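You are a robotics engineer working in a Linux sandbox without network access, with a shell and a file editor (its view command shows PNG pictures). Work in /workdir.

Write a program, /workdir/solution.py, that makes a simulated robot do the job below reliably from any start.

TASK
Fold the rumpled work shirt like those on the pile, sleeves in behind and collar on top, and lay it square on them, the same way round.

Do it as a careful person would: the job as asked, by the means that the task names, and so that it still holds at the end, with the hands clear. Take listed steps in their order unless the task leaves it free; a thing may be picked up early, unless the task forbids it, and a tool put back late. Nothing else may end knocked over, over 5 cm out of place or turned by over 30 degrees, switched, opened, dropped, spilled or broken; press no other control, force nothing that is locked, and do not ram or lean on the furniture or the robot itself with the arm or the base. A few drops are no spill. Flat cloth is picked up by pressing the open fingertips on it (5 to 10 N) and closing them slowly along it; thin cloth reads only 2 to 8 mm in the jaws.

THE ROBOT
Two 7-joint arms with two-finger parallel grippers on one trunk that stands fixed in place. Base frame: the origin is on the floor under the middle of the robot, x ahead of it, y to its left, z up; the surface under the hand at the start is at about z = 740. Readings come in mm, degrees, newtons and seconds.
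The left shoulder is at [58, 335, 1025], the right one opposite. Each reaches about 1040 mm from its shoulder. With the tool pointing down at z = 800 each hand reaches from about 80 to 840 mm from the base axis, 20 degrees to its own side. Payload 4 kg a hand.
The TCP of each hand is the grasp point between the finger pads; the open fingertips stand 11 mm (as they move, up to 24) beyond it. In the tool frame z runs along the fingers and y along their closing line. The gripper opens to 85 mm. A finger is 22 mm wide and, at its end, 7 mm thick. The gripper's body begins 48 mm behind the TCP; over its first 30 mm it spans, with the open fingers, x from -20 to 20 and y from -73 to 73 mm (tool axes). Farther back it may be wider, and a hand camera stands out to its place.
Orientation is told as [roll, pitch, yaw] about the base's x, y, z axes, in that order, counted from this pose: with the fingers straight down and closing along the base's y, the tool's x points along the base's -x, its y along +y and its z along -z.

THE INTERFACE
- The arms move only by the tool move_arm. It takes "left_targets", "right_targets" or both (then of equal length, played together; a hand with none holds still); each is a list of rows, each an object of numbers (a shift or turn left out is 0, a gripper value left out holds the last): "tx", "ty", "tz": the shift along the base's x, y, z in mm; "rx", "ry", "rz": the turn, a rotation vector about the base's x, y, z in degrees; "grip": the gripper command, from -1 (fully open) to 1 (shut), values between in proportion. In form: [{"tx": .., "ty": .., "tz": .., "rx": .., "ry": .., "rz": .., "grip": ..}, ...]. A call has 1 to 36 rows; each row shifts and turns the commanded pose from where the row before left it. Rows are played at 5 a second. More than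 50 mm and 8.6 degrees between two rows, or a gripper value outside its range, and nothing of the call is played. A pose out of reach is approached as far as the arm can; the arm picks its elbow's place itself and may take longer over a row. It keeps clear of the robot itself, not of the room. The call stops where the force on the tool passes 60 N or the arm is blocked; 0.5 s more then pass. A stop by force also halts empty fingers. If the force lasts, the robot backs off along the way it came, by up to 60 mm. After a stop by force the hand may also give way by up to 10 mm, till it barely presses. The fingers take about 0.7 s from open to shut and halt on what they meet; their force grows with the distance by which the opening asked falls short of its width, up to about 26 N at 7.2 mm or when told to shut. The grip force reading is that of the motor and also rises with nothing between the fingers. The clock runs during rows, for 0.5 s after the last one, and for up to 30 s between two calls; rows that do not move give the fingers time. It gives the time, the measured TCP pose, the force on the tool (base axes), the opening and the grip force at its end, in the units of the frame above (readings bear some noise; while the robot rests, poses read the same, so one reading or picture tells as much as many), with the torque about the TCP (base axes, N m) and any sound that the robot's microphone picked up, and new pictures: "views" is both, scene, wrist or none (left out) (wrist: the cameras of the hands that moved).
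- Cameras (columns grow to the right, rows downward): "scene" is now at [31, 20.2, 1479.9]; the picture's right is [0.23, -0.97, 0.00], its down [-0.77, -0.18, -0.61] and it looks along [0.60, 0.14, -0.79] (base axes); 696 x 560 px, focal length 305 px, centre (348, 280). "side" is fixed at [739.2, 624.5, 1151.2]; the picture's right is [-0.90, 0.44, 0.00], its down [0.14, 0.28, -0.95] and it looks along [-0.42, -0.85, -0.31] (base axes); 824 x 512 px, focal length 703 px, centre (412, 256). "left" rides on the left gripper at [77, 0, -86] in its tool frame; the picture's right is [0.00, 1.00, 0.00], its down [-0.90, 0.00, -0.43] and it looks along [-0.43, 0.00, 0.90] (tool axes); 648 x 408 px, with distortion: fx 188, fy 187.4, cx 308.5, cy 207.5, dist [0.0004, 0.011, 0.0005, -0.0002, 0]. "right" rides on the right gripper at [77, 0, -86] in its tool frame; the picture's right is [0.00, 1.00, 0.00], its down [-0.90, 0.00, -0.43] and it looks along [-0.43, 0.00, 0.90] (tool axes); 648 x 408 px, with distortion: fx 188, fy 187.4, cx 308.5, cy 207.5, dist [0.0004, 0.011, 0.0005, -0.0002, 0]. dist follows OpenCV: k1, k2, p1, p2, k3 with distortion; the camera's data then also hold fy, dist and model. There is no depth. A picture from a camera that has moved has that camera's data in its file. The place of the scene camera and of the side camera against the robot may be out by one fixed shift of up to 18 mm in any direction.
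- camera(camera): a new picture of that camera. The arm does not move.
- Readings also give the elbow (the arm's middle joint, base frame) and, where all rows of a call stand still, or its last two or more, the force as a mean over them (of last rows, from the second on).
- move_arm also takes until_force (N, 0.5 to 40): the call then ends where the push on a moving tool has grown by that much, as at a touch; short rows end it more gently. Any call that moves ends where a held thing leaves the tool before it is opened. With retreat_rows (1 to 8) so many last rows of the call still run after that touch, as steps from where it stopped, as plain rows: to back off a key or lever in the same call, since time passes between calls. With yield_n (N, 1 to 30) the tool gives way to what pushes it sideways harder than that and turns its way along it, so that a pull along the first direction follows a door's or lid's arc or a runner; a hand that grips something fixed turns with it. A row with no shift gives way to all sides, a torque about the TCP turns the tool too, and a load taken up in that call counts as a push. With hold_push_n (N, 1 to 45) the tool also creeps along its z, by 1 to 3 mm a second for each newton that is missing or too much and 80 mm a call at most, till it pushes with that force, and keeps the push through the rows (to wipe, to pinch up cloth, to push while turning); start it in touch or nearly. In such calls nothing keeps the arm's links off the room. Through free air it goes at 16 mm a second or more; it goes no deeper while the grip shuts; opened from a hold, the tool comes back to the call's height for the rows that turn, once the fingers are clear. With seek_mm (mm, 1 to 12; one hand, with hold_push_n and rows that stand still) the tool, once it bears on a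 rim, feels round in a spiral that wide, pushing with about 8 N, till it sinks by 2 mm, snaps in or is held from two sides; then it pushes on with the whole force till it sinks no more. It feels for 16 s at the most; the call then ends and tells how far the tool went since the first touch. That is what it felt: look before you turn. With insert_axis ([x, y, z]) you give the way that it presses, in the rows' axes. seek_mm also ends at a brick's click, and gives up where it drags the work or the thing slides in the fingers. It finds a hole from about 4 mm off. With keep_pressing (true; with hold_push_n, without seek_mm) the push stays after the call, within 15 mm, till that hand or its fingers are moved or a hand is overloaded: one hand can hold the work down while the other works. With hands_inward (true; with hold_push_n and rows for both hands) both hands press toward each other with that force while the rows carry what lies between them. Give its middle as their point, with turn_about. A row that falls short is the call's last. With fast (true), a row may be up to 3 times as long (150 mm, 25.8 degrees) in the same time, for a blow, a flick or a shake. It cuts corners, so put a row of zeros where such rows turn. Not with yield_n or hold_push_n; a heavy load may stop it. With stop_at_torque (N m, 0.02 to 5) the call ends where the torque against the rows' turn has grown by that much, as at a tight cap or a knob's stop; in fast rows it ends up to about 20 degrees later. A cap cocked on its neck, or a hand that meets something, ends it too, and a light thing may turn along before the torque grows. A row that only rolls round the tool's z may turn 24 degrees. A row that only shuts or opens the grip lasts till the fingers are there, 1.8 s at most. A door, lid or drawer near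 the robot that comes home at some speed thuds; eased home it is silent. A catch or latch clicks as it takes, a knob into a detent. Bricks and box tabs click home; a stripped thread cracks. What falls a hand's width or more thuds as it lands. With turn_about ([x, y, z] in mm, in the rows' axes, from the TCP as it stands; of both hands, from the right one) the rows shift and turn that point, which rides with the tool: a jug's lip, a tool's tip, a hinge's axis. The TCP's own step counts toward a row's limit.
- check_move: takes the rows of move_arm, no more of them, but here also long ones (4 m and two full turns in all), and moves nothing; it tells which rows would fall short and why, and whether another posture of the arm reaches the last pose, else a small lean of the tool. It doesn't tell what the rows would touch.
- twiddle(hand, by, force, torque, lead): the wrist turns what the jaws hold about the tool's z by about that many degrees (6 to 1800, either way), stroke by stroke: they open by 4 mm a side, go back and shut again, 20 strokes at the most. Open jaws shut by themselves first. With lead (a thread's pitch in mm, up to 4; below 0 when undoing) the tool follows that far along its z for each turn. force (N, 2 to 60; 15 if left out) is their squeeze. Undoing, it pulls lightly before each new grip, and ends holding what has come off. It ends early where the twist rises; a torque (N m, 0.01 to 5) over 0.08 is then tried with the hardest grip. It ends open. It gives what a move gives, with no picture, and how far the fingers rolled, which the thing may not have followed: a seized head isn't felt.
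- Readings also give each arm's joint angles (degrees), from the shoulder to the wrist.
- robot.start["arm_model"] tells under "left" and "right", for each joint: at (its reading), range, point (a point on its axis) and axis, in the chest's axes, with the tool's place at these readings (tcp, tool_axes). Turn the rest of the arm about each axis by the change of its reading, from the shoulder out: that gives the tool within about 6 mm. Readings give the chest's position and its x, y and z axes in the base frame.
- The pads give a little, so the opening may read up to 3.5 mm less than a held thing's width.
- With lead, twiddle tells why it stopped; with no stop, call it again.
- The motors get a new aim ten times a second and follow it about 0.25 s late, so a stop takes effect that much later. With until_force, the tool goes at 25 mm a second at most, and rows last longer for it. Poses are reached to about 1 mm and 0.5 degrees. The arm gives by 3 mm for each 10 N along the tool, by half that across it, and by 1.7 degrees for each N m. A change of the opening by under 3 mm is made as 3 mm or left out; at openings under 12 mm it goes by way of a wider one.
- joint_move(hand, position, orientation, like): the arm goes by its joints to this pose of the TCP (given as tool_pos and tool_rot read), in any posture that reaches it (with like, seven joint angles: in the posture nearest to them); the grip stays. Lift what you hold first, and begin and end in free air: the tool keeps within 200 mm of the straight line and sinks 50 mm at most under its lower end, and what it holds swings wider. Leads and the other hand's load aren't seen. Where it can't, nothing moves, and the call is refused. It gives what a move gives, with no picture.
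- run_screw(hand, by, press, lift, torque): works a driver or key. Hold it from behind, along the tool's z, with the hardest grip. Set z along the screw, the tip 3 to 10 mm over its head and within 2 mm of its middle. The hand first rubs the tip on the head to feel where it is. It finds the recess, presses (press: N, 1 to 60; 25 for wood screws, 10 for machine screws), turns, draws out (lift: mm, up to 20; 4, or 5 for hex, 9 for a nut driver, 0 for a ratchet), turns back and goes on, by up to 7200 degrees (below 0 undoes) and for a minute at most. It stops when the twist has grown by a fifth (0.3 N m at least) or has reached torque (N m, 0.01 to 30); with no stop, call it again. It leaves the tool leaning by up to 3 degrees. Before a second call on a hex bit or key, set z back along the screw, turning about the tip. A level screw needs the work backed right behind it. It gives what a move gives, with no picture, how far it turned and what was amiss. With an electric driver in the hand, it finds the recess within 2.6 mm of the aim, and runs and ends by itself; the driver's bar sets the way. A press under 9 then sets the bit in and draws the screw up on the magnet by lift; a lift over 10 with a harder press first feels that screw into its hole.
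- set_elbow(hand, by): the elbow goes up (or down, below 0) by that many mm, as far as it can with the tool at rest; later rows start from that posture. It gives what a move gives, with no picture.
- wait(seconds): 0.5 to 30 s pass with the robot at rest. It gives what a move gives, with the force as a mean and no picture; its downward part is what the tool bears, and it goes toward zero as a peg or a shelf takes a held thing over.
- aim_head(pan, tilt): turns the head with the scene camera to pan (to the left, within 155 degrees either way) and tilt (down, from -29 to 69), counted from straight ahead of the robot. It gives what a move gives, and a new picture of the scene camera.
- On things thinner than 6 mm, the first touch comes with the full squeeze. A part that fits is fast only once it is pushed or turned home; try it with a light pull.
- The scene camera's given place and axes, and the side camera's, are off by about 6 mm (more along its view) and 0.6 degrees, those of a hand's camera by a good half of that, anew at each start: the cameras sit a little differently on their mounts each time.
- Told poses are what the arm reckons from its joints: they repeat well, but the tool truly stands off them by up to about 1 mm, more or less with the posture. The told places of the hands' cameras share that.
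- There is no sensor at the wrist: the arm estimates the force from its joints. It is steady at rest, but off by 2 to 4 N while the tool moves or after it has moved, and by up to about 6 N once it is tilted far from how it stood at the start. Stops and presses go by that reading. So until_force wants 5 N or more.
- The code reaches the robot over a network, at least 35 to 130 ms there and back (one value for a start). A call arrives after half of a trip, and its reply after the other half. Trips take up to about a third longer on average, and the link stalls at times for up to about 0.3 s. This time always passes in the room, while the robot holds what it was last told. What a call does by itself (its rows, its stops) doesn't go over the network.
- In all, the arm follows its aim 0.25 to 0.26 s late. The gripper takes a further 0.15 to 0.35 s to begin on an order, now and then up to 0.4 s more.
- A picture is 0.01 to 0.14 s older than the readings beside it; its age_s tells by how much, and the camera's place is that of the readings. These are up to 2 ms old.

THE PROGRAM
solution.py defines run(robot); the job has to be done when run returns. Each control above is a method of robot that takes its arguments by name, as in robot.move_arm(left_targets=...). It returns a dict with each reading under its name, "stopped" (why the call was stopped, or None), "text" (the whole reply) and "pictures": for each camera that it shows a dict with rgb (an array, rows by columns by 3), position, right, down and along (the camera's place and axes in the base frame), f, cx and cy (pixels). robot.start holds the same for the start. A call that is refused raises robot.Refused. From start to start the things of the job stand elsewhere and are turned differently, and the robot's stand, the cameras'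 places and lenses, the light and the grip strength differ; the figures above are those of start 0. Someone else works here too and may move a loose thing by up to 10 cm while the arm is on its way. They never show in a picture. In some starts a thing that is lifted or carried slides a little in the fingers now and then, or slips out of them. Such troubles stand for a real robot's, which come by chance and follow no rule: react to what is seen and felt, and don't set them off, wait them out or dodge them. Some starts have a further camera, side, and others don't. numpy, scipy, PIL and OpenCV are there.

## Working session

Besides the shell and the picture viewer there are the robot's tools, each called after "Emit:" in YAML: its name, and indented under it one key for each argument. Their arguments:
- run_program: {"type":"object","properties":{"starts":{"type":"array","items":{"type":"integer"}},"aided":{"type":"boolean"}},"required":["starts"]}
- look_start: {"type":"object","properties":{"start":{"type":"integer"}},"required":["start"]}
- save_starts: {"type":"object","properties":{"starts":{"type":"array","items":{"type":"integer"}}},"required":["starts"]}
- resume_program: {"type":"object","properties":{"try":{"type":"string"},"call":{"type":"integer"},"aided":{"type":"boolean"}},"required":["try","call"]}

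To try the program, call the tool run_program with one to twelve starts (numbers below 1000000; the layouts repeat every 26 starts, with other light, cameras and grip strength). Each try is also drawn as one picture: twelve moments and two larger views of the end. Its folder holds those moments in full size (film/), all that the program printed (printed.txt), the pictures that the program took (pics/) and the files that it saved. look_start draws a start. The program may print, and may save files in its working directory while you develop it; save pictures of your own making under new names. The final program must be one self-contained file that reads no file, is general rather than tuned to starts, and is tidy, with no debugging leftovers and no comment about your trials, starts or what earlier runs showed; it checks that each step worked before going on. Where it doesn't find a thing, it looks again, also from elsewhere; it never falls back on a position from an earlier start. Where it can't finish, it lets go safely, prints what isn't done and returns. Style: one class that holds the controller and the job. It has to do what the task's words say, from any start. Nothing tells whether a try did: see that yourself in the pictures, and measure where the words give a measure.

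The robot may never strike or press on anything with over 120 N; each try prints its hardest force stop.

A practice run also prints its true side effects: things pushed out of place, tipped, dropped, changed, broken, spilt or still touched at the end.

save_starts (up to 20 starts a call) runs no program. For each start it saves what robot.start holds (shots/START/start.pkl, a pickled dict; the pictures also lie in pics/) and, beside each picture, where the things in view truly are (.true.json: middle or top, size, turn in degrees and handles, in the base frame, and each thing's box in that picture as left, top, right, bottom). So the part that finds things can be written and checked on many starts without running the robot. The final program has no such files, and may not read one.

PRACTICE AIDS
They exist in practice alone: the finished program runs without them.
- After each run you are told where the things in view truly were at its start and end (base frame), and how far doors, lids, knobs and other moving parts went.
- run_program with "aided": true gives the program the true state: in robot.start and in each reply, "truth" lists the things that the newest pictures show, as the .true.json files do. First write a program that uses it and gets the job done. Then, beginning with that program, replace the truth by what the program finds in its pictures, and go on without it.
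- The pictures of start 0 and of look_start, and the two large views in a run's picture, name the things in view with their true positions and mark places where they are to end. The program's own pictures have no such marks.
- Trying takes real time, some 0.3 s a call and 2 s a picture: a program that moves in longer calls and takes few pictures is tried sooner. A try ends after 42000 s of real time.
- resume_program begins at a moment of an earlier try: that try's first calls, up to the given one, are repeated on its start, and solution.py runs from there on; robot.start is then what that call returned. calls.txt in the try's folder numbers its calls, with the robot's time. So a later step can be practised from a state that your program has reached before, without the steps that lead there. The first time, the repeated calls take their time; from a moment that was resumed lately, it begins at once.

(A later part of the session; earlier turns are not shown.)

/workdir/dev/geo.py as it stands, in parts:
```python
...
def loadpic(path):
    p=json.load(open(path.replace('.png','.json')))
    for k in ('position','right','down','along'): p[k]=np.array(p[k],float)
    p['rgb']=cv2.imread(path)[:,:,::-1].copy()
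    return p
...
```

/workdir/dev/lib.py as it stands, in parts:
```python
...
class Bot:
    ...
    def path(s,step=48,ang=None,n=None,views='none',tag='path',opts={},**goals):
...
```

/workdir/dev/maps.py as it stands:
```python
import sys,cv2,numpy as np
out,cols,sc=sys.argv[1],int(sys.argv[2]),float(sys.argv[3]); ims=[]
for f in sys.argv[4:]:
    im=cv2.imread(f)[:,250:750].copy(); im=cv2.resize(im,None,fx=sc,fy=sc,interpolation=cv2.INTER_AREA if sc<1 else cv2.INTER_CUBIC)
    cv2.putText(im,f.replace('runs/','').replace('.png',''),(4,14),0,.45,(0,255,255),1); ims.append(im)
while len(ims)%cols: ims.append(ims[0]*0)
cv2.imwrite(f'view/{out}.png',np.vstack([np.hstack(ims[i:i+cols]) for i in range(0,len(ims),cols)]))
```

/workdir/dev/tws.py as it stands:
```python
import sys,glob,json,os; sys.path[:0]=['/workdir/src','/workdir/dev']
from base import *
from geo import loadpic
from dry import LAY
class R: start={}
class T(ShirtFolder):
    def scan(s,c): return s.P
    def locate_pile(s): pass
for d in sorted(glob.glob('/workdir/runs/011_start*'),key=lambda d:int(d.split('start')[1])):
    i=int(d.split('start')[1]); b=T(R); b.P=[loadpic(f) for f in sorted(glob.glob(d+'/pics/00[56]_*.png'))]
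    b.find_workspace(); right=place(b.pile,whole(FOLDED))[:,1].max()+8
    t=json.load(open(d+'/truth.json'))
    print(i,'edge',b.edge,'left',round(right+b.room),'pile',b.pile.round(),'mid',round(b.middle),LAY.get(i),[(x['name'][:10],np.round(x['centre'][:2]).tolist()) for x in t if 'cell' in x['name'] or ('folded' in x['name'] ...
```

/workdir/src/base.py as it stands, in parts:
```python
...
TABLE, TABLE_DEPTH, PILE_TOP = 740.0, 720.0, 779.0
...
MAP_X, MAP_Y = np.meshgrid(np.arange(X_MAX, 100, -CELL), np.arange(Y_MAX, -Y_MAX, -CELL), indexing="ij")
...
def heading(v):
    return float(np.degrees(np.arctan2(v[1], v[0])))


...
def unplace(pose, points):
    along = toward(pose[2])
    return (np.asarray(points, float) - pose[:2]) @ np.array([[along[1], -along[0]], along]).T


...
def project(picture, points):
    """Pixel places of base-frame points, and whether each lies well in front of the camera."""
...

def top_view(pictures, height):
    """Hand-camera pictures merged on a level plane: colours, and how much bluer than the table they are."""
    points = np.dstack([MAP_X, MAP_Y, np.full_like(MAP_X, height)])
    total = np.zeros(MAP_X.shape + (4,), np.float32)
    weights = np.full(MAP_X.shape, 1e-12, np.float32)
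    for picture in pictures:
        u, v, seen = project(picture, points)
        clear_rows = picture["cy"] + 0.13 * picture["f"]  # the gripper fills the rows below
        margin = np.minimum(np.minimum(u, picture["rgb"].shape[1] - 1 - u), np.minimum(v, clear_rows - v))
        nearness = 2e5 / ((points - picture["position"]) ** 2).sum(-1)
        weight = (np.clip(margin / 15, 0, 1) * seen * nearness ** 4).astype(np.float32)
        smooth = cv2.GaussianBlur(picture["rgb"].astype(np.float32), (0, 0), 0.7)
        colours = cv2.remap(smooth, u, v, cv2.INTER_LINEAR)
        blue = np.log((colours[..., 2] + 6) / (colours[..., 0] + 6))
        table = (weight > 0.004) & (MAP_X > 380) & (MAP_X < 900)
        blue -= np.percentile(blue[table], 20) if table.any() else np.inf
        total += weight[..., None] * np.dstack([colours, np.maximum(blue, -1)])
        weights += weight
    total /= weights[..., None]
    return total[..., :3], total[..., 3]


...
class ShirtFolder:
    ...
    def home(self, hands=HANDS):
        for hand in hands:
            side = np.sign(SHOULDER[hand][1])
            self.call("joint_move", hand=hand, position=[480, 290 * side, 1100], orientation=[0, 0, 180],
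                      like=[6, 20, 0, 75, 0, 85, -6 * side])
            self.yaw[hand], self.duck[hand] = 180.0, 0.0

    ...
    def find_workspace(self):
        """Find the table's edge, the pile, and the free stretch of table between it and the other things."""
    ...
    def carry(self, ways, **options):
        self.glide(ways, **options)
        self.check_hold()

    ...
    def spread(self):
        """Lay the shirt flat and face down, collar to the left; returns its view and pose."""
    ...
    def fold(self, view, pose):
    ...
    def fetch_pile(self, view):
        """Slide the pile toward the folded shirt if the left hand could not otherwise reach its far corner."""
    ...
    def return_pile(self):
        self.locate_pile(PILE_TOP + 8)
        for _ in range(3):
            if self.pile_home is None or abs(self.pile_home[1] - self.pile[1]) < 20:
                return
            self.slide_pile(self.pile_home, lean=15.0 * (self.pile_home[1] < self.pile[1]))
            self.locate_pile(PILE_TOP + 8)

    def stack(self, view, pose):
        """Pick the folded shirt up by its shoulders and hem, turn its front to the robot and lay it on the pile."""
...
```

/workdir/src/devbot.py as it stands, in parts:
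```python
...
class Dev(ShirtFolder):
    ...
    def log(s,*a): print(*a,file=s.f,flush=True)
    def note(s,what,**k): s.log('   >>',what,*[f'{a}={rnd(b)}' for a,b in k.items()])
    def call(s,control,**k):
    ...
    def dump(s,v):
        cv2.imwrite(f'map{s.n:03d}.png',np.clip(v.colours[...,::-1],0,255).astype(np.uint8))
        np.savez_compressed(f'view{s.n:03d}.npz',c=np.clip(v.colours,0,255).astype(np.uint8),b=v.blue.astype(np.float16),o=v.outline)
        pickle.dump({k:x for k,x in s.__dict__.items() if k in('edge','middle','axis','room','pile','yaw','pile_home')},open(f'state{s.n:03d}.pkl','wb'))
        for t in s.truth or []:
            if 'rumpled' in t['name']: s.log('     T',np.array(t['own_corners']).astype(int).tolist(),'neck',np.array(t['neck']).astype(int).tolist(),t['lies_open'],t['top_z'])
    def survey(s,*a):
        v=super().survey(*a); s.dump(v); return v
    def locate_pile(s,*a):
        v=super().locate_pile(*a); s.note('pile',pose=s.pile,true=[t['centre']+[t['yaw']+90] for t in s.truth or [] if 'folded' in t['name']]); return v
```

View /workdir/view/a.png

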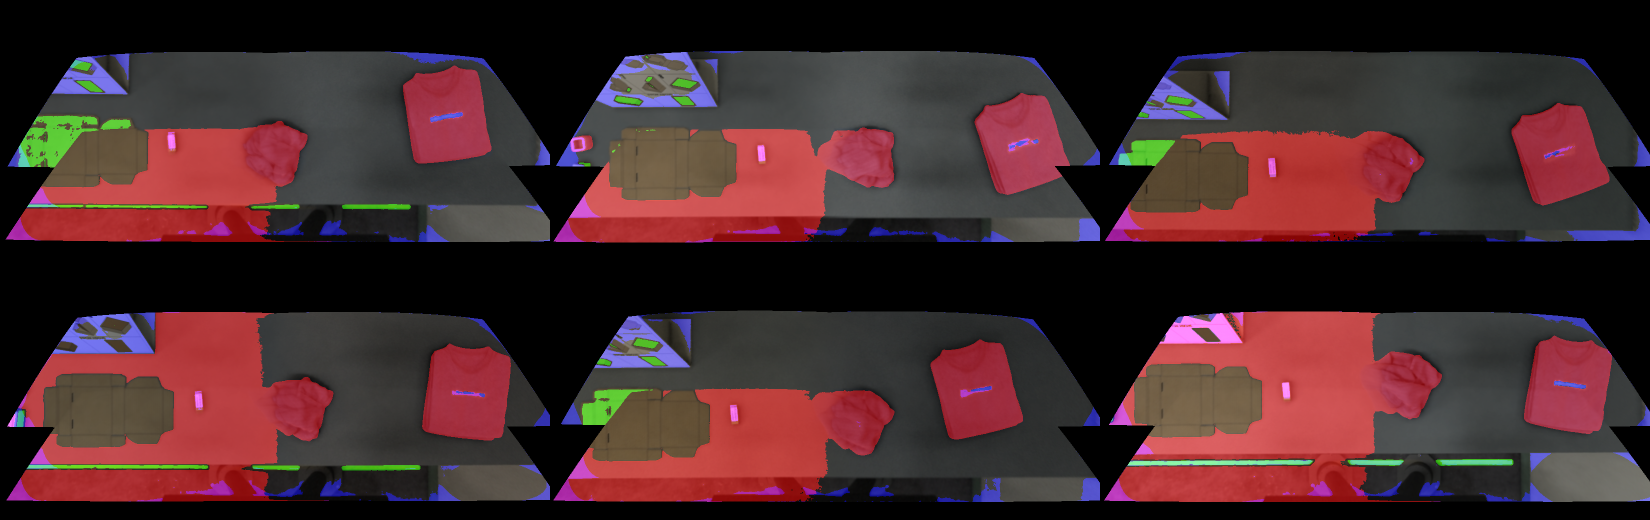

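```bash
cd /workdir; cat > /tmp/t4.py <<'E'
import sys,glob,json,os; sys.path[:0]=['/workdir/src','/workdir/dev']
from base import *
from geo import loadpic
from scipy.ndimage import gaussian_filter1d
from scipy.signal import find_peaks
pts=np.dstack([MAP_X,MAP_Y,np.full_like(MAP_X,744)])[::2,::2]
rows=[]
for f in sorted(glob.glob('/workdir/runs/011_*/pics/005_*.png'))+sorted(glob.glob('/workdir/shots/*/pics/000_[lr]*.png')):
    p=loadpic(f); u,v,seen=project(p,pts); ok=seen&(u>0)&(u<647)&(v>0)&(v<p['cy']+.13*p['f'])&(pts[...,0]>380)&(pts[...,0]<900)
    if ok.sum()<500: continue
    c=cv2.remap(cv2.GaussianBlur(p['rgb'].astype(np.float32),(0,0),.7),u,v,1)[ok]; b=np.log((c[:,2]+6)/(c[:,0]+6))
    h,e=np.histogram(b,np.arange(-1.5,1.8,.02)); h=gaussian_filter1d(h/h.sum(),1.5); k=find_peaks(h,height=.004,prominence=.003)[0]
    rows.append(f.split('/')[3]+f.split('_')[-1][0]+':'+','.join(f'{e[j]:.2f}' for j in k))
print('  '.join(rows))
E
python3 /tmp/t4.py
```

```text
011_start1l:-0.48,0.02,0.62  011_start1r:0.04,0.66  011_start10l:0.10,0.72  011_start10r:-0.02,0.08,0.78  011_start12l:-0.44,0.06,0.66  011_start12r:-0.04,0.58  011_start18l:-0.08,0.54  011_start18r:-0.10,0.00,0.68  011_start19l:-0.38,0.16,0.76  011_start19r:0.08,0.70  011_start2l:-0.46,0.06,0.66  011_start2r:0.12,0.76  011_start20l:-0.40,0.12,0.72  011_start20r:-0.06,0.54  011_start21l:-0.58,-0.06,0.52  011_start21r:0.02,0.66  011_start22l:-0.46,0.04,0.64  011_start22r:0.04,0.64  011_start3l:-0.44,0.06,0.64  011_start3r:0.02,0.66  011_start6l:-0.46,0.04,0.60  011_start6r:0.02,0.62  011_start8l:-0.58,-0.06,0.54  011_start8r:0.04,0.66  0l:-0.48,0.04,0.66  0r:0.04,0.64  1l:-0.48,0.02,0.62  1r:-0.46,0.04,0.62  10l:-0.42,0.10,0.70  10r:-0.02,0.10,0.74  11l:-0.62,-0.10,0.50  11r:0.12,0.74  12l:-0.46,0.06,0.64  12r:-0.56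,-0.04,0.56  13l:-0.54,-0.04,0.56  13r:-0.08,0.52  14l:-0.24,0.26,0.84  14r:0.06,0.64  15l:-0.48,0.02,0.62  15r:0.04,0.64  16l:-0.42,0.10,0.68  16r:0.10,0.72  17l:-0.48,0.04,0.66  17r:-0.50,0.00,0.58  18l:-0.58,-0.08,0.48  18r:0.02,0.68  19l:-0.38,0.16,0.76  19r:0.08,0.70  2l:-0.46,0.06,0.68  2r:-0.38,0.12,0.74  20l:-0.40,0.12,0.72  20r:-0.58,-0.06,0.54  21l:-0.58,-0.06,0.54  21r:0.02,0.64  22l:-0.46,0.04,0.64  22r:0.04,0.62  23l:-0.52,-0.02,0.58  23r:-0.02,0.56  24l:-0.46,0.02,0.62  24r:0.02,0.62  25l:-0.46,0.04,0.64  25r:0.00,0.62  26l:-0.42,0.10,0.64  26r:-0.36,0.14,0.76  27l:-0.36,0.16,0.76  27r:-0.46,0.04,0.64  28l:-0.56,-0.04,0.56  28r:-0.54,-0.04,0.56  29l:-0.42,0.08,0.68  29r:-0.46,0.04,0.64  3l:-0.44,0.06,0.66  3r:0.02,0.62  4l:-0.30,0.22,0.82  4r:0.22,0.86  5l:-0.44,0.08,0.68  5r:0.06,0.68  52l:-0.48,0.02,0.62  52r:-0.02,0.56  53l:-0.34,0.16,0.74  53r:0.04,0.64  6l:-0.46,0.04,0.62  6r:0.02,0.64  7l:-0.52,0.02,0.60  7r:-0.04,0.56  8l:-0.58,-0.06,0.54  8r:0.04,0.64  9l:-0.52,0.00,0.60  9r:0.08,0.70
```

```bash
cd /workdir; python3 - <<'E'
s=open('src/base.py').read()
def rep(a,b,n=1):
    global s
    assert s.count(a)==n,(a,s.count(a)); s=s.replace(a,b)
rep('''        table = (weight > 0.004) & (MAP_X > 380) & (MAP_X < 900)
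        blue -= np.percentile(blue[table], 20) if table.any() else np.inf
''','''        blue -= table_tint(blue[(weight > 0.004) & (MAP_X > 380) & (MAP_X < 900)])
''')
rep('''def top_view(''','''def table_tint(tints):
    """The typical value among those near to grey, which is the table in this camera's colour cast."""
    tint = 0.05
    for reach in (0.3, 0.2):
        near = tints[np.abs(tints - tint) < reach]
        tint = np.median(near) if len(near) else tint
    return tint


def top_view(''')
rep("        weights += weight\n","        weights += weight\n")
rep("np.dstack([colours, np.maximum(blue, -1)])","np.dstack([colours, blue])")
open('src/base.py','w').write(s)
E
python3 dev/tws.py | cut -c1-110
```

```text
1 edge 322.0 left 400 pile [ 677. -653.    9.] mid 20 (322, 392, (676, -653, 8)) [('boxed cell', [568.0, 405.0
2 edge 320.0 left 448 pile [ 688. -562.   -4.] mid 68 None [('boxed cell', [568.0, 455.0]), ('folded wor', [69
3 edge 362.0 left 450 pile [ 688. -643.  -11.] mid 70 (362, 442, (688, -643, -11)) [('boxed cell', [618.0, 455
6 edge 274.0 left 240 pile [ 572. -747.   16.] mid -140 (270, 242, (572, -747, 16)) [('boxed cell', [518.0, 25
8 edge 218.0 left 398 pile [ 534. -698.   17.] mid 18 (220, 392, (534, -698, 17)) [('boxed cell', [468.0, 405.
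10 edge 270.0 left 966 pile [ 540. -137.    7.] mid 405 (270, 940, (540, -139, 7)) [('folded wor', [542.0, -13
12 edge 366.0 left 454 pile [ 616. -596.  -12.] mid 74 None [('boxed cell', [618.0, 455.0])]
18 edge 322.0 left 912 pile [601. -40.  -2.] mid 489 (322, 880, (599, -58, -2)) [('folded wor', [604.0, -51.0]
19 edge 270.0 left 346 pile [ 494. -612.    1.] mid -34 None [('boxed cell', [518.0, 355.0])]
20 edge 320.0 left 290 pile [ 612. -725.   -8.] mid -90 (318, 292, (612, -725, -8)) [('boxed cell', [568.0, 30
21 edge 270.0 left 350 pile [ 625. -581.   14.] mid -28 (268, 342, (624, -582, 14)) [('boxed cell', [518.0, 35
22 edge 366.0 left 342 pile [ 640. -737.  -10.] mid -38 (366, 342, (640, -737, -10)) [('boxed cell', [618.0, 3
```

```bash
cd /workdir; cat > solution.py <<'E'
import sys; sys.path.insert(0,'/workdir/src')
from devbot import *
def job(b):
    try:
        view,pose=b.fold(*b.spread())
        b.fetch_pile(view); b.stack(view,pose)
        pile=b.pile.copy(); v=b.locate_pile(PILE_TOP+8); b.dump(v); b.note('placed',off=unplace(pile,b.pile[:2]),turn=b.pile[2]-pile[2]); b.pile=pile
        b.return_pile()
    except Setback as e: b.log('SETBACK',e)
def run(robot):
    b=Dev(robot); b.home(); b.find_workspace(); b.note('ws',edge=b.edge,middle=b.middle,axis=b.axis,room=b.room)
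    b.call('aim_head',pan=heading([550,b.middle-60]),tilt=42)
    job(b)
E
python3 - <<'E'
s=open('src/devbot.py').read()
s=s.replace("    def survey(s,*a):","""    def carry(s,ways,**k):
        k.setdefault('views','scene'); return super().carry(ways,**k)
    def survey(s,*a):""")
open('src/devbot.py','w').write(s)
E
python3 dev/mock2.py 21 | cut -c1-100
```

```text
== 21 t 173 middle -32
#59 [120.0|1] scan<survey(5) L[418, 178, 1075] t0 j3,7:-4,-24 R[418, -242, 1075] t0 j3,7:2,-13  CLOS
```

Emit:
run_program:
  starts: [7,6,18,22,21,0]
  aided: true

```text
start 7: the program crashed; ended at 45 s after 14 calls; force stops 0; side effects: ws shirt is still touched; picture: runs/013_start7/film.png
truly, at the start (base frame, mm): rumpled work shirt middle [497.0, 107.0, 785.0], its own corners (two of the hem, then the upper outer ends) [[494.0, 119.0, 795.0], [419.0, 68.0, 741.0], [471.0, 113.0, 741.0], [539.0, -11.0, 741.0]], the middle of its top edge [505.0, 70.0, 744.0], 13% lying open; boxed cell middle [468.0, 555.0, 750.0], turned 5.0 degrees
truly, at the end (base frame, mm): rumpled work shirt middle [498.0, 100.0, 767.0], its own corners (two of the hem, then the upper outer ends) [[492.0, 119.0, 762.0], [419.0, 68.0, 741.0], [471.0, 113.0, 741.0], [539.0, -11.0, 741.0]], the middle of its top edge [506.0, 69.0, 742.0], 13% lying open; folded work shirt middle [538.0, -528.0, 769.0], turned -104.0 degrees; folded work shirt middle [539.0, -532.0, 749.0], turned -107.0 degrees
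Traceback (most recent call last):
  File "solution.py", line 13, in run
    job(b)
    ~~~^^^
  File "solution.py", line 5, in job
    view,pose=b.fold(*b.spread())
                      ~~~~~~~~^^
  File "/workdir/src/base.py", line 632, in spread
    self.trail((np.array([MAP_X[middle], MAP_Y[middle]]), 90.0, 90.0), 4.5)
    ~~~~~~~~~~^^^^^^^^^^^^^^^^^^^^^^^^^^^^^^^^^^^^^^^^^^^^^^^^^^^^^^^^^^^^^
  File "/workdir/src/base.py", line 563, in trail
    self.pinch({hand: spot}, width=50, floor=floor)
    ~~~~~~~~~~^^^^^^^^^^^^^^^^^^^^^^^^^^^^^^^^^^^^^
  File "/workdir/src/base.py", line 513, in pinch
    self.play(grasp)
    ~~~~~~~~~^^^^^^^
  File "/workdir/src/base.py", line 352, in play
    reply = self.call("move_arm", fast=fast, views=views if first + 36 >= total else "none",
  File "/workdir/src/devbot.py", line 12, in call
    r=super().call(control,**k); s.n+=1; st=s.state
  File "/workdir/src/base.py", line 316, in call
    reply = getattr(self.robot, control)(**arguments)
Refused: the controller broke the call off; the robot may have moved

start 6: the program ran to its end; ended at 273 s after 105 calls; force stops 0; side effects: none; picture: runs/013_start6/film.png
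truly, at the start (base frame, mm): rumpled work shirt middle [520.0, -155.0, 785.0], its own corners (two of the hem, then the upper outer ends) [[517.0, -143.0, 795.0], [443.0, -194.0, 741.0], [494.0, -149.0, 741.0], [563.0, -272.0, 741.0]], the middle of its top edge [529.0, -192.0, 744.0], 13% lying open; boxed cell middle [518.0, 255.0, 750.0], turned 5.0 degrees
truly, at the end (base frame, mm): rumpled work shirt middle [517.0, -702.0, 785.0], its own corners (two of the hem, then the upper outer ends) [[651.0, -677.0, 806.0], [712.0, -758.0, 802.0], [381.0, -615.0, 750.0], [482.0, -635.0, 751.0]], the middle of its top edge [413.0, -529.0, 742.0], 30% lying open; boxed cell middle [518.0, 255.0, 750.0], turned 5.0 degrees; folded work shirt middle [587.0, -761.0, 769.0], turned -70.0 degrees; brown accessory box lid flap middle [483.0, 378.0, 741.0], turned to 0.0 degrees (shut 90.0, open 0.0); folded work shirt middle [594.0, -764.0, 749.0], turned -73.0 degrees; brown accessory box lid middle [483.0, 474.0, 741.0], turned to 0.0 degrees (shut 90.0, open 0.0); brown accessory box right lid wing middle [372.0, 471.0, 741.0], turned to 0.0 degrees (shut 90.0, open 0.0); brown accessory box left lid wing middle [594.0, 471.0, 741.0], turned to 0.0 degrees (shut 90.0, open 0.0)
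truly, parts that move: brown accessory box lid flap turns from 90 (shut) to 0 (open) degrees: 0 at the start, 0 to 0 on the way, 0 at the end; brown accessory box lid turns from 90 (shut) to 0 (open) degrees: 0 at the start, 0 to 0 on the way, 0 at the end; brown accessory box right lid wing turns from 90 (shut) to 0 (open) degrees: 0 at the start, 0 to 0 on the way, 0 at the end; brown accessory box left lid wing turns from 90 (shut) to 0 (open) degrees: 0 at the start, 0 to 0 on the way, 0 at the end; brown accessory box left back ear turns from 90 (shut) to 0 (open) degrees: 0 at the start, 0 to 0 on the way, 0 at the end; brown accessory box back wall turns from 90 (shut) to 0 (open) degrees: -0 at the start, -0 to -0 on the way, -0 at the end; brown accessory box right back ear turns from 90 (shut) to 0 (open) degrees: 0 at the start, 0 to 0 on the way, 0 at the end

start 18: the simulator could not run this start; take another

start 22: the program ran to its end; ended at 295 s after 129 calls; force stops 0; side effects: ws pile was pushed out of place; ws pile was pushed out of place; picture: runs/013_start22/film.png
truly, at the start (base frame, mm): rumpled work shirt middle [666.0, -124.0, 785.0], its own corners (two of the hem, then the upper outer ends) [[670.0, -113.0, 795.0], [579.0, -117.0, 741.0], [647.0, -106.0, 741.0], [641.0, -247.0, 741.0]], the middle of its top edge [654.0, -161.0, 744.0], 13% lying open
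truly, at the end (base frame, mm): rumpled work shirt middle [641.0, -574.0, 772.0], its own corners (two of the hem, then the upper outer ends) [[760.0, -608.0, 823.0], [782.0, -621.0, 744.0], [488.0, -403.0, 770.0], [613.0, -537.0, 800.0]], the middle of its top edge [722.0, -535.0, 772.0], 19% lying open; boxed cell middle [618.0, 355.0, 750.0], turned 5.0 degrees; brown accessory box lid flap middle [583.0, 478.0, 741.0], turned to 0.0 degrees (shut 90.0, open 0.0); brown accessory box right lid wing middle [472.0, 571.0, 741.0], turned to 0.0 degrees (shut 90.0, open 0.0); folded work shirt middle [682.0, -389.0, 749.0], turned -115.0 degrees; brown accessory box lid middle [583.0, 574.0, 741.0], turned to 0.0 degrees (shut 90.0, open 0.0)
truly, parts that move: brown accessory box lid flap turns from 90 (shut) to 0 (open) degrees: 0 at the start, 0 to 0 on the way, 0 at the end; brown accessory box left lid wing turns from 90 (shut) to 0 (open) degrees: 0 at the start, 0 to 0 on the way, 0 at the end; brown accessory box lid turns from 90 (shut) to 0 (open) degrees: 0 at the start, 0 to 0 on the way, 0 at the end; brown accessory box left back ear turns from 90 (shut) to 0 (open) degrees: 0 at the start, 0 to 0 on the way, 0 at the end; brown accessory box back wall turns from 90 (shut) to 0 (open) degrees: -0 at the start, -0 to -0 on the way, -0 at the end; brown accessory box right lid wing turns from 90 (shut) to 0 (open) degrees: 0 at the start, 0 to 0 on the way, 0 at the end; brown accessory box right back ear turns from 90 (shut) to 0 (open) degrees: 0 at the start, 0 to 0 on the way, 0 at the end

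start 21: the program ran to its end; ended at 286 s after 105 calls; force stops 0; side effects: none; picture: runs/013_start21/film.png
truly, at the start (base frame, mm): rumpled work shirt middle [516.0, -131.0, 785.0], its own corners (two of the hem, then the upper outer ends) [[520.0, -120.0, 795.0], [429.0, -126.0, 741.0], [496.0, -113.0, 741.0], [494.0, -254.0, 741.0]], the middle of its top edge [504.0, -168.0, 744.0], 13% lying open; boxed cell middle [518.0, 355.0, 750.0], turned 5.0 degrees
truly, at the end (base frame, mm): rumpled work shirt middle [576.0, -575.0, 796.0], its own corners (two of the hem, then the upper outer ends) [[646.0, -503.0, 815.0], [754.0, -594.0, 808.0], [402.0, -605.0, 741.0], [551.0, -531.0, 812.0]], the middle of its top edge [590.0, -436.0, 767.0], 28% lying open; boxed cell middle [518.0, 355.0, 750.0], turned 5.0 degrees; brown accessory box lid flap middle [483.0, 478.0, 741.0], turned to 0.0 degrees (shut 90.0, open 0.0); folded work shirt middle [633.0, -583.0, 769.0], turned -73.0 degrees; folded work shirt middle [638.0, -585.0, 749.0], turned -75.0 degrees; brown accessory box lid middle [483.0, 574.0, 741.0], turned to 0.0 degrees (shut 90.0, open 0.0); brown accessory box right lid wing middle [372.0, 571.0, 741.0], turned to 0.0 degrees (shut 90.0, open 0.0); brown accessory box left lid wing middle [594.0, 571.0, 741.0], turned to 0.0 degrees (shut 90.0, open 0.0)
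truly, parts that move: brown accessory box lid flap turns from 90 (shut) to 0 (open) degrees: 0 at the start, 0 to 0 on the way, 0 at the end; brown accessory box left lid wing turns from 90 (shut) to 0 (open) degrees: 0 at the start, 0 to 0 on the way, 0 at the end; brown accessory box lid turns from 90 (shut) to 0 (open) degrees: 0 at the start, 0 to 0 on the way, 0 at the end; brown accessory box left back ear turns from 90 (shut) to 0 (open) degrees: 0 at the start, 0 to 0 on the way, 0 at the end; brown accessory box right lid wing turns from 90 (shut) to 0 (open) degrees: 0 at the start, 0 to 0 on the way, 0 at the end; brown accessory box back wall turns from 90 (shut) to 0 (open) degrees: -0 at the start, -0 to -0 on the way, -0 at the end; brown accessory box right back ear turns from 90 (shut) to 0 (open) degrees: 0 at the start, 0 to 0 on the way, 0 at the end

start 0: the simulator could not run this start; take another
```

```bash
cd /workdir; ls runs | grep 013; for s in 7 18 0; do echo == $s; tail -12 runs/013_start$s/log.txt | cut -c1-220; done; cat > dev/lg.py <<'E'
import re,sys
for l in open(f'/workdir/runs/{sys.argv[1]}/log.txt'):
    if re.match(r'#\d+ \S+ (scan|raise_el|approach|home|locate)',l) and 'reach' not in l: continue
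    n=re.match(r'#(\d+)',l)
    if n: cur=int(n.group(1))
    if len(sys.argv)>2 and ('cur' not in dir() or not int(sys.argv[2])<=cur<=int(sys.argv[3])): continue
    print(re.sub(r' j3,7:\S+| F[0-4]\b|(?<=\d)\.0\b','',l.rstrip()).replace(', ',',')[:240])
E
python3 dev/lg.py 013_start6
```

```text
013_start0
013_start18
013_start21
013_start22
013_start6
013_start7
== 7
   >> ws edge=220.0 middle=100.0 axis=545.0 room=902.8
#7 [26.8|64] run<<module>(0) L[655, 290, 1076] w85.2 t3 F1 j3,7:0,-3 R[372, -522, 1074] w85.2 t0 F4 j3,7:11,33 
#8 [29.6|71] scan<survey(3) L[371, 309, 1074] w85.2 t0 F1 j3,7:-1,-3 R[370, -111, 1076] w85.2 t0 F3 j3,7:-20,-38 
#9 [32.2|78] scan<survey(2) L[650, 311, 1076] w85.2 t2 F0 j3,7:0,-1 R[649, -108, 1075] w85.2 t4 F4 j3,7:-13,-23 
#10 [33.1|80] raise_elbows<scan(0) L[650, 311, 1075] w85.2 t2 F1 j3,7:0,-1 R[649, -109, 1075] w85.2 t4 F4 j3,7:-13,-23  right hand out of reach, approached as far as the arm can: row 1
     T [[494, 119, 795], [419, 68, 741], [471, 113, 741], [539, -11, 741]] neck [505, 70, 744] 0.13 873.0
   >> flat? pose=[486.0, -8.0, 100.1] collar=15.0 length=651.1 skew=-11.6 hem=-10.1 widths=[231.8, 91.4, 0.0] up=0.0 creases=0.021
   >> side sign=1.0 pose=[-27.6, -28.8, 37.0] cost=44.2 expected=0.0 up=0.0
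   >> side sign=-1.0 pose=[986.7, -90.5, 136.0] cost=42.7 expected=0.0 up=0.0
#11 [36.0|87] trail<spread(4) L[650, 311, 1075] w85.2 t2 F0 j3,7:0,-1 R[442, -419, 1074] w85.2 t0 F4 j3,7:-9,11 
#12 [37.3|90] approach<pinch(1) L[650, 311, 1076] w50.4 t0 F1 j3,7:0,-1 R[442, -419, 1074] w85.2 t0 F3 j3,7:-9,11 
#13 [39.8|152] approach<pinch(3) L[499, 95, 849] w50.4 t0 F1 j3,7:-1,-29 R[442, -419, 1074] w85.2 t0 F3 j3,7:-9,11 
== 18
   >> pile pose=[604.3, -47.0, -1.0] true=[[604.0, -51.0, 769.0, 0.0], [610.0, -60.0, 749.0, -3.0]]
   >> ws edge=322.0 middle=478.0 axis=612.0 room=814.0
#8 [27.1|64] run<<module>(0) L[451, 559, 1075] w85.2 t0 F2 j3,7:2,31 R[473, -37, 1073] w85.2 t0 F1 j3,7:7,-32 
#9 [29.3|71] scan<survey(3) L[471, 689, 1075] w85.2 t0 F2 j3,7:4,43 R[472, 268, 1078] w85.2 t20 F0 j3,7:5,-54 
#10 [31.3|77] scan<survey(2) L[706, 690, 1075] w85.2 t21 F2 j3,7:4,30 R[707, 269, 1073] w85.2 t43 F0 j3,7:4,-41 
     T [[542, 507, 795], [456, 482, 741], [519, 509, 741], [545, 370, 741]] neck [538, 457, 744] 0.13 873.0
   >> flat? pose=[497.0, 393.0, 80.0] collar=15.0 length=652.5 skew=-11.4 hem=-7.7 widths=[227.9, 107.5, 0.0] up=0.0 creases=0.022
   >> side sign=1.0 pose=[30.7, 637.2, 8.1] cost=44.8 expected=0.0 up=0.0
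   >> side sign=-1.0 pose=[945.2, 160.6, 117.9] cost=42.6 expected=0.0 up=0.0
#11 [34.4|84] trail<spread(5) L[706, 690, 1075] w85.2 t21 F2 j3,7:4,30 R[439, -250, 1075] w85.2 t0 F1 j3,7:6,-10 
#12 [36.5|89] approach<pinch(1) L[707, 688, 1075] w50.5 t21 F2 j3,7:4,30 R[440, -250, 1075] w85.2 t0 F1 j3,7:6,-10 
#13 [39.1|149] approach<pinch(3) L[534, 491, 849] w50.5 t0 F0 j3,7:4,21 R[440, -250, 1075] w85.2 t0 F2 j3,7:6,-10 
== 0
   >> pile pose=[671.4, -500.0, -7.6] true=[[677.0, -502.0, 769.0, -7.0], [680.0, -514.0, 749.0, -10.0]]
   >> ws edge=318.0 middle=100.0 axis=608.0 room=835.3
#7 [25.3|59] run<<module>(0) L[657, 290, 1075] w85.1 t2 F1 j3,7:-1,-4 R[468, -499, 1074] w85.1 t0 F2 j3,7:9,25 
#8 [27.7|65] scan<survey(3) L[467, 309, 1075] w85.1 t0 F1 j3,7:-3,-2 R[467, -112, 1076] w85.1 t0 F1 j3,7:-5,-29 
#9 [30.1|71] scan<survey(2) L[706, 311, 1075] w85.1 t12 F1 j3,7:-1,-2 R[706, -108, 1075] w85.1 t13 F1 j3,7:-2,-19 
     T [[593, 115, 795], [513, 74, 741], [569, 113, 741], [622, -19, 741]] neck [598, 65, 744] 0.13 873.0
   >> flat? pose=[569.0, -7.0, 92.0] collar=15.0 length=650.2 skew=-11.5 hem=-9.6 widths=[232.4, 88.1, 0.0] up=0.0 creases=0.027
   >> side sign=1.0 pose=[59.9, 40.6, 29.2] cost=44.8 expected=0.0 up=0.0
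   >> side sign=-1.0 pose=[1064.7, -118.1, 132.6] cost=42.6 expected=0.0 up=0.0
#10 [33.2|77] trail<spread(4) L[706, 311, 1075] w85.1 t12 F0 j3,7:-1,-2 R[440, -419, 1074] w85.1 t0 F3 j3,7:-1,12 
#11 [34.5|81] approach<pinch(1) L[706, 311, 1075] w50.4 t7 F1 j3,7:-1,-1 R[441, -419, 1074] w85.1 t0 F2 j3,7:-1,12 
#12 [36.9|128] approach<pinch(3) L[585, 93, 850] w50.4 t0 F1 j3,7:-2,-25 R[441, -419, 1074] w85.1 t0 F2 j3,7:-1,12 
   >> pile pose=[574.1,-760.9,19.4] true=[[574,-761,769,19],[578,-770,749,17]]
   >> ws edge=274 middle=-140 axis=564 room=816.3
#7 [26.6|62] run<<module>(0) L[656,290,1076] w85.2 t3 R[423,-642,1074] w85.2 t0
     T [[517,-143,795],[443,-194,741],[494,-149,741],[563,-272,741]] neck [529,-192,744] 0.13 873
   >> flat? pose=[511,-270,100.2] collar=15 length=652 skew=-11.4 hem=-10.2 widths=[233.4,103.6,0] up=0 creases=0.024
   >> side sign=1 pose=[-0.5,-296.7,37.7] cost=44.4 expected=0 up=0
   >> side sign=-1 pose=[1011.9,-341.1,137.2] cost=42.7 expected=0 up=0
#10 [33.3|80] trail<spread(4) L[682,69,1075] w85.2 t11 R[439,-661,1074] w85.2 t0
#13 [39.5|491] pinch<trail(6) L[523,-168,776] w6 t0 R[440,-660,1075] w85.2 t0
#14 [42.7|688] trail<spread(13) L[514,142,1529] w5.5 t57 R[440,-660,1074] w85.2 t0
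#15 [47.4|879] trail<spread(17) L[514,-420,811] w6 t31 R[440,-660,1074] w85.2 t0
#16 [50.5|945] release<trail(5) L[514,-429,898] w70.8 t35 R[440,-661,1074] w85.2 t0
#19 [56.5|963] raise_elbows<scan(0) L[681,71,1075] w85.2 t11 R[680,-349,1076] w85.2 t8  right hand out of reach,approached as far as the arm can: row 1
     T [[529,-330,746],[499,-146,742],[442,105,749],[560,-57,742]] neck [480,-14,741] 0.26 801
#20 [58.9|969] lay_by_diagonal<spread(3) L[681,71,1075] w85.2 t11 R[477,-568,1029] w85.2 t0
#23 [66.5|1070] pinch<lay_by_diagonal(6) L[438,121,769] w4.1 t0 R[477,-568,1029] w85.2 t0
#24 [70.3|1208] lay_by_diagonal<spread(14) L[494,-311,1600] w3.6 t92 R[477,-568,1029] w85.2 t0
#25 [73.1|1302] lay_by_diagonal<spread(11) L[494,70,1161] w3.6 t3 R[477,-568,1029] w85.2 t0
#26 [73.1|1305] lay_by_diagonal<spread(0) L[494,70,1161] w3.6 t3 R[477,-568,1029] w85.2 t0
#29 [80.7|1529] pinch<lay_by_diagonal(6) L[494,70,1160] w3.6 t3 R[474,-337,771] w4.8 t0
#30 [83.6|1629] lay<lay_by_diagonal(11) L[261,219,1310] w3.6 t23 R[261,-498,1311] w5.3 t23
#31 [88.2|1785] lay<lay_by_diagonal(19) L[806,218,752] w3.6 t7 R[806,-500,750] w4.8 t9
#32 [92.3|1903] release<lay(5) L[844,236,838] w23.5 t15 R[843,-516,836] w24 t17
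     T [[808,-512,742],[526,-302,745],[714,184,758],[440,-180,741]] neck [647,123,742] 0.55 776
   >> flat? pose=[615,-366,66.8] collar=11.9 length=561.1 skew=1.3 hem=-19.3 widths=[340.3,396,331.4] up=1 creases=0.032
   >> side sign=1 pose=[614.6,-542,97.6] cost=26.7 expected=1 up=1
   >> side sign=-1 pose=[990.6,-431.1,122.5] cost=18 expected=1 up=1
#36 [103.5|1931] raise_elbows<approach(0) L[425,69,1075] w44.4 t0 R[424,-349,1075] w44.4 t0  left hand out of reach,approached as far as the arm can: row 1
#38 [109.4|2018] pinch<lay_by_side(6) L[495,-69,771] w3.1 t0 R[802,-517,772] w1.9 t9
#39 [112.9|2108] lay<lay_by_side(13) L[240,95,1372] w3.1 t30 R[239,-452,1372] w1.9 t34
#40 [117.6|2253] lay<lay_by_side(20) L[795,95,749] w3.1 t10 R[792,-453,748] w1.9 t5
#41 [120.7|2335] release<lay(5) L[833,109,839] w24 t17 R[830,-468,837] w24 t13
#44 [126.4|2357] raise_elbows<scan(0) L[425,70,1075] w84.7 t0 R[425,-350,1074] w85.2 t0  left hand out of reach,approached as far as the arm can: row 1
     T [[775,-458,743],[347,-451,742],[252,88,704],[745,41,768]] neck [577,178,742] 0.88 769
   >> flat? pose=[558,-452,88.9] collar=4.6 length=637.4 skew=-4.6 hem=1.1 widths=[468.3,464.1,458.3] up=0 creases=0.021
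#46 [129.8|2365] raise_elbows<approach(0) L[424,70,1075] w43.7 t0 R[424,-350,1074] w43.9 t0  right hand out of reach,approached as far as the arm can: row 1
#48 [132.9|2373] raise_elbows<approach(0) L[801,120,843] w43.7 t18 R[774,-452,846] w43.9 t6  left hand out of reach,approached as far as the arm can: row 1
#49 [134.3|2377] raise_elbows<approach(0) L[801,120,843] w43.7 t18 R[774,-452,846] w43.9 t6  right hand out of reach,approached as far as the arm can: row 1
#50 [138|2481] pinch<fold_side(6) L[825,95,760] w3.6 t18 R[783,-444,758] w2.9 t6
#51 [141|2585] fold_over<fold_side(12) L[589,92,755] w3.6 t0 R[610,-433,753] w2.9 t0
#52 [143.9|2668] release<fold_side(5) L[558,93,842] w23.5 t0 R[580,-432,841] w23.5 t0
#55 [149.8|2686] raise_elbows<scan(0) L[681,69,1077] w84.7 t11 R[680,-350,1076] w85.2 t8  right hand out of reach,approached as far as the arm can: row 1
     T [[581,-444,750],[351,-451,742],[252,87,705],[611,61,745]] neck [573,183,742] 0.72 778
   >> sides edges=[[-236.9,131.3],[-245,139.3],[-239.8,132.4],[-302.7,125.6],[-282.8,109.3]] neck=[3.6,632.8]
#57 [153.6|2696] raise_elbows<approach(0) L[681,70,1076] w44.4 t12 R[680,-350,1076] w44.4 t3  left hand out of reach,approached as far as the arm can: row 1
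#59 [157.7|2707] raise_elbows<approach(0) L[299,112,846] w44.4 t3 R[346,-445,845] w44.4 t4  left hand out of reach,approached as far as the arm can: row 1
#60 [160.9|2791] pinch<fold_side(6) L[295,108,757] w4.8 t3 R[340,-441,756] w3.1 t4
#61 [163.9|2910] fold_over<fold_side(12) L[567,95,754] w4.8 t0 R[500,-437,755] w3.1 t0
#62 [165.9|2982] release<fold_side(5) L[597,95,844] w23.5 t0 R[530,-438,844] w24.5 t0
#65 [170.8|3007] raise_elbows<scan(0) L[682,70,1075] w85.2 t11 R[681,-350,1075] w85.2 t8  left hand out of reach,approached as far as the arm can: row 1
     T [[580,-448,752],[515,-453,760],[518,111,755],[604,61,746]] neck [564,185,742] 0.45 782
   >> sides edges=[[-118.9,127.4],[-119,137.1],[-117.7,134.4],[-110.7,121.6],[-102.9,101.3]] neck=[1.3,632.7]
#67 [173.2|3013] raise_elbows<approach(0) L[682,70,1075] w50.4 t12 R[680,-351,1075] w50.4 t3  left hand out of reach,approached as far as the arm can: row 1
#69 [177|3022] raise_elbows<approach(0) L[427,-404,828] w50.4 t39 R[647,-456,847] w50.4 t4  left hand out of reach,approached as far as the arm can: row 1
#70 [183.9|3287] pinch<fold_hem(6) L[480,-449,767] w3.6 t40 R[645,-450,762] w6.5 t4
#71 [188.5|3492] fold_over<fold_hem(20) L[488,131,763] w3.1 t8 R[655,129,763] w6.5 t6
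#72 [191.4|3603] release<fold_hem(5) L[488,156,852] w24.5 t6 R[655,153,852] w24.5 t12
     T [[600,177,759],[520,164,777],[515,108,750],[604,58,746]] neck [565,184,742] 0.24 792
   >> package edges=[[-113.3,74.7],[-122.2,135.9],[-121.5,136.7],[-118.4,127.8]] ends=[333.9,670.2]
   >> pile pose=[574,-761,19.6] true=[[574,-761,769,19],[578,-770,749,17]]
#78 [205.3|3643] raise_elbows<approach(0) L[680,69,1076] w84.7 t11 R[423,-643,1074] w70.3 t0  right hand out of reach,approached as far as the arm can: row 1
#80 [208.3|3650] raise_elbows<approach(0) L[680,69,1076] w84.7 t11 R[556,-934,847] w70.3 t15  right hand out of reach,approached as far as the arm can: row 1
#81 [214.3|3674] slide_pile<fetch_pile(25) L[680,69,1076] w84.7 t11 R[574,-548,889] w70.3 t0
   >> pile pose=[574.7,-357.4,15.6] true=[[575,-358,769,15],[586,-418,749,12]]
   >> stack pose=[573.9,-460.7,89.8] sides=[-123.8,118.2]
#87 [230.3|3922] pinch<stack(6) L[672,150,771] w6 t7 R[473,151,774] w6 t21
#88 [233.4|4040] stack<job(12) L[671,-61,1086] w6 t20 R[473,-61,1085] w6 t9
#89 [237.2|4184] stack<job(15) L[371,-315,1123] w5.5 t22 R[424,-505,1124] w5.3 t0
#90 [240.7|4346] stack<job(15) L[654,-235,803] w5.5 t20 R[705,-426,804] w5.3 t0
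#91 [242.9|4431] release<stack(5) L[704,-213,895] w29.5 t26 R[761,-420,894] w30.5 t4
   >> pile pose=[574.6,-359.8,14.4] true=[[575,-358,769,15],[586,-418,749,12]]
     T [[644,-278,806],[701,-365,802],[379,-195,750],[483,-213,755]] neck [408,-108,742] 0.3 839
   >> placed off=[2.3,-0.7] turn=-1.2
#97 [255|4470] raise_elbows<scan(0) L[451,249,1075] w29.5 t0 R[681,-357,1076] w85.2 t8  right hand out of reach,approached as far as the arm can: row 1
   >> pile pose=[575.8,-360.5,15.1] true=[[575,-358,769,15],[586,-418,749,12]]
#99 [257.9|4478] raise_elbows<approach(0) L[451,249,1075] w29.5 t0 R[681,-357,1076] w70.1 t2  right hand out of reach,approached as far as the arm can: row 1
#101 [261.5|4487] raise_elbows<approach(0) L[451,249,1075] w29.5 t0 R[570,-143,842] w70.1 t15  right hand out of reach,approached as far as the arm can: row 1
#102 [267.8|4675] slide_pile<return_pile(25) L[451,249,1075] w29.5 t0 R[574,-567,890] w70.1 t15
#105 [273.2|4692] raise_elbows<scan(0) L[451,249,1075] w29.5 t0 R[682,-640,1075] w85.2 t13  right hand out of reach,approached as far as the arm can: row 1
   >> pile pose=[589.2,-753.7,19.3] true=[[587,-761,769,20],[594,-764,749,17]]
```

```bash
cd /workdir; sed -i 's/\[:,250:750\]/[60:480,int(os.environ.get("C0",330)):int(os.environ.get("C1",830))]/; s/import sys,cv2/import os,sys,cv2/' dev/maps.py; sed -i 's/if re.match(r.#\\d+ \\S+ (scan|raise_el|approach|home|locate).,l) and .reach. not in l: continue/if re.match(r"#\\d+ \\S+ (scan|raise_el|approach|home|locate)",l) and ("reach" not in l or "] raise_el" in l): continue/' dev/lg.py; ls runs/013_start6/*.png runs/013_start6/pics/*scene.png; C0=380 C1=930 python3 dev/maps.py a 3 1 $(ls runs/013_start6/map*.png | tail -n +2)
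```

```text
runs/013_start6/film.png
runs/013_start6/map009.png
runs/013_start6/map019.png
runs/013_start6/map034.png
runs/013_start6/map044.png
runs/013_start6/map055.png
runs/013_start6/map065.png
runs/013_start6/map074.png
runs/013_start6/map094.png
runs/013_start6/pics/000_scene.png
runs/013_start6/pics/010_scene.png
runs/013_start6/pics/019_scene.png
runs/013_start6/pics/020_scene.png
runs/013_start6/pics/032_scene.png
runs/013_start6/pics/033_scene.png
runs/013_start6/pics/039_scene.png
runs/013_start6/pics/040_scene.png
runs/013_start6/pics/051_scene.png
runs/013_start6/pics/052_scene.png
runs/013_start6/pics/065_scene.png
runs/013_start6/pics/077_scene.png
runs/013_start6/pics/089_scene.png
runs/013_start6/pics/109_scene.png
runs/013_start6/pics/110_scene.png
runs/013_start6/pics/111_scene.png
```

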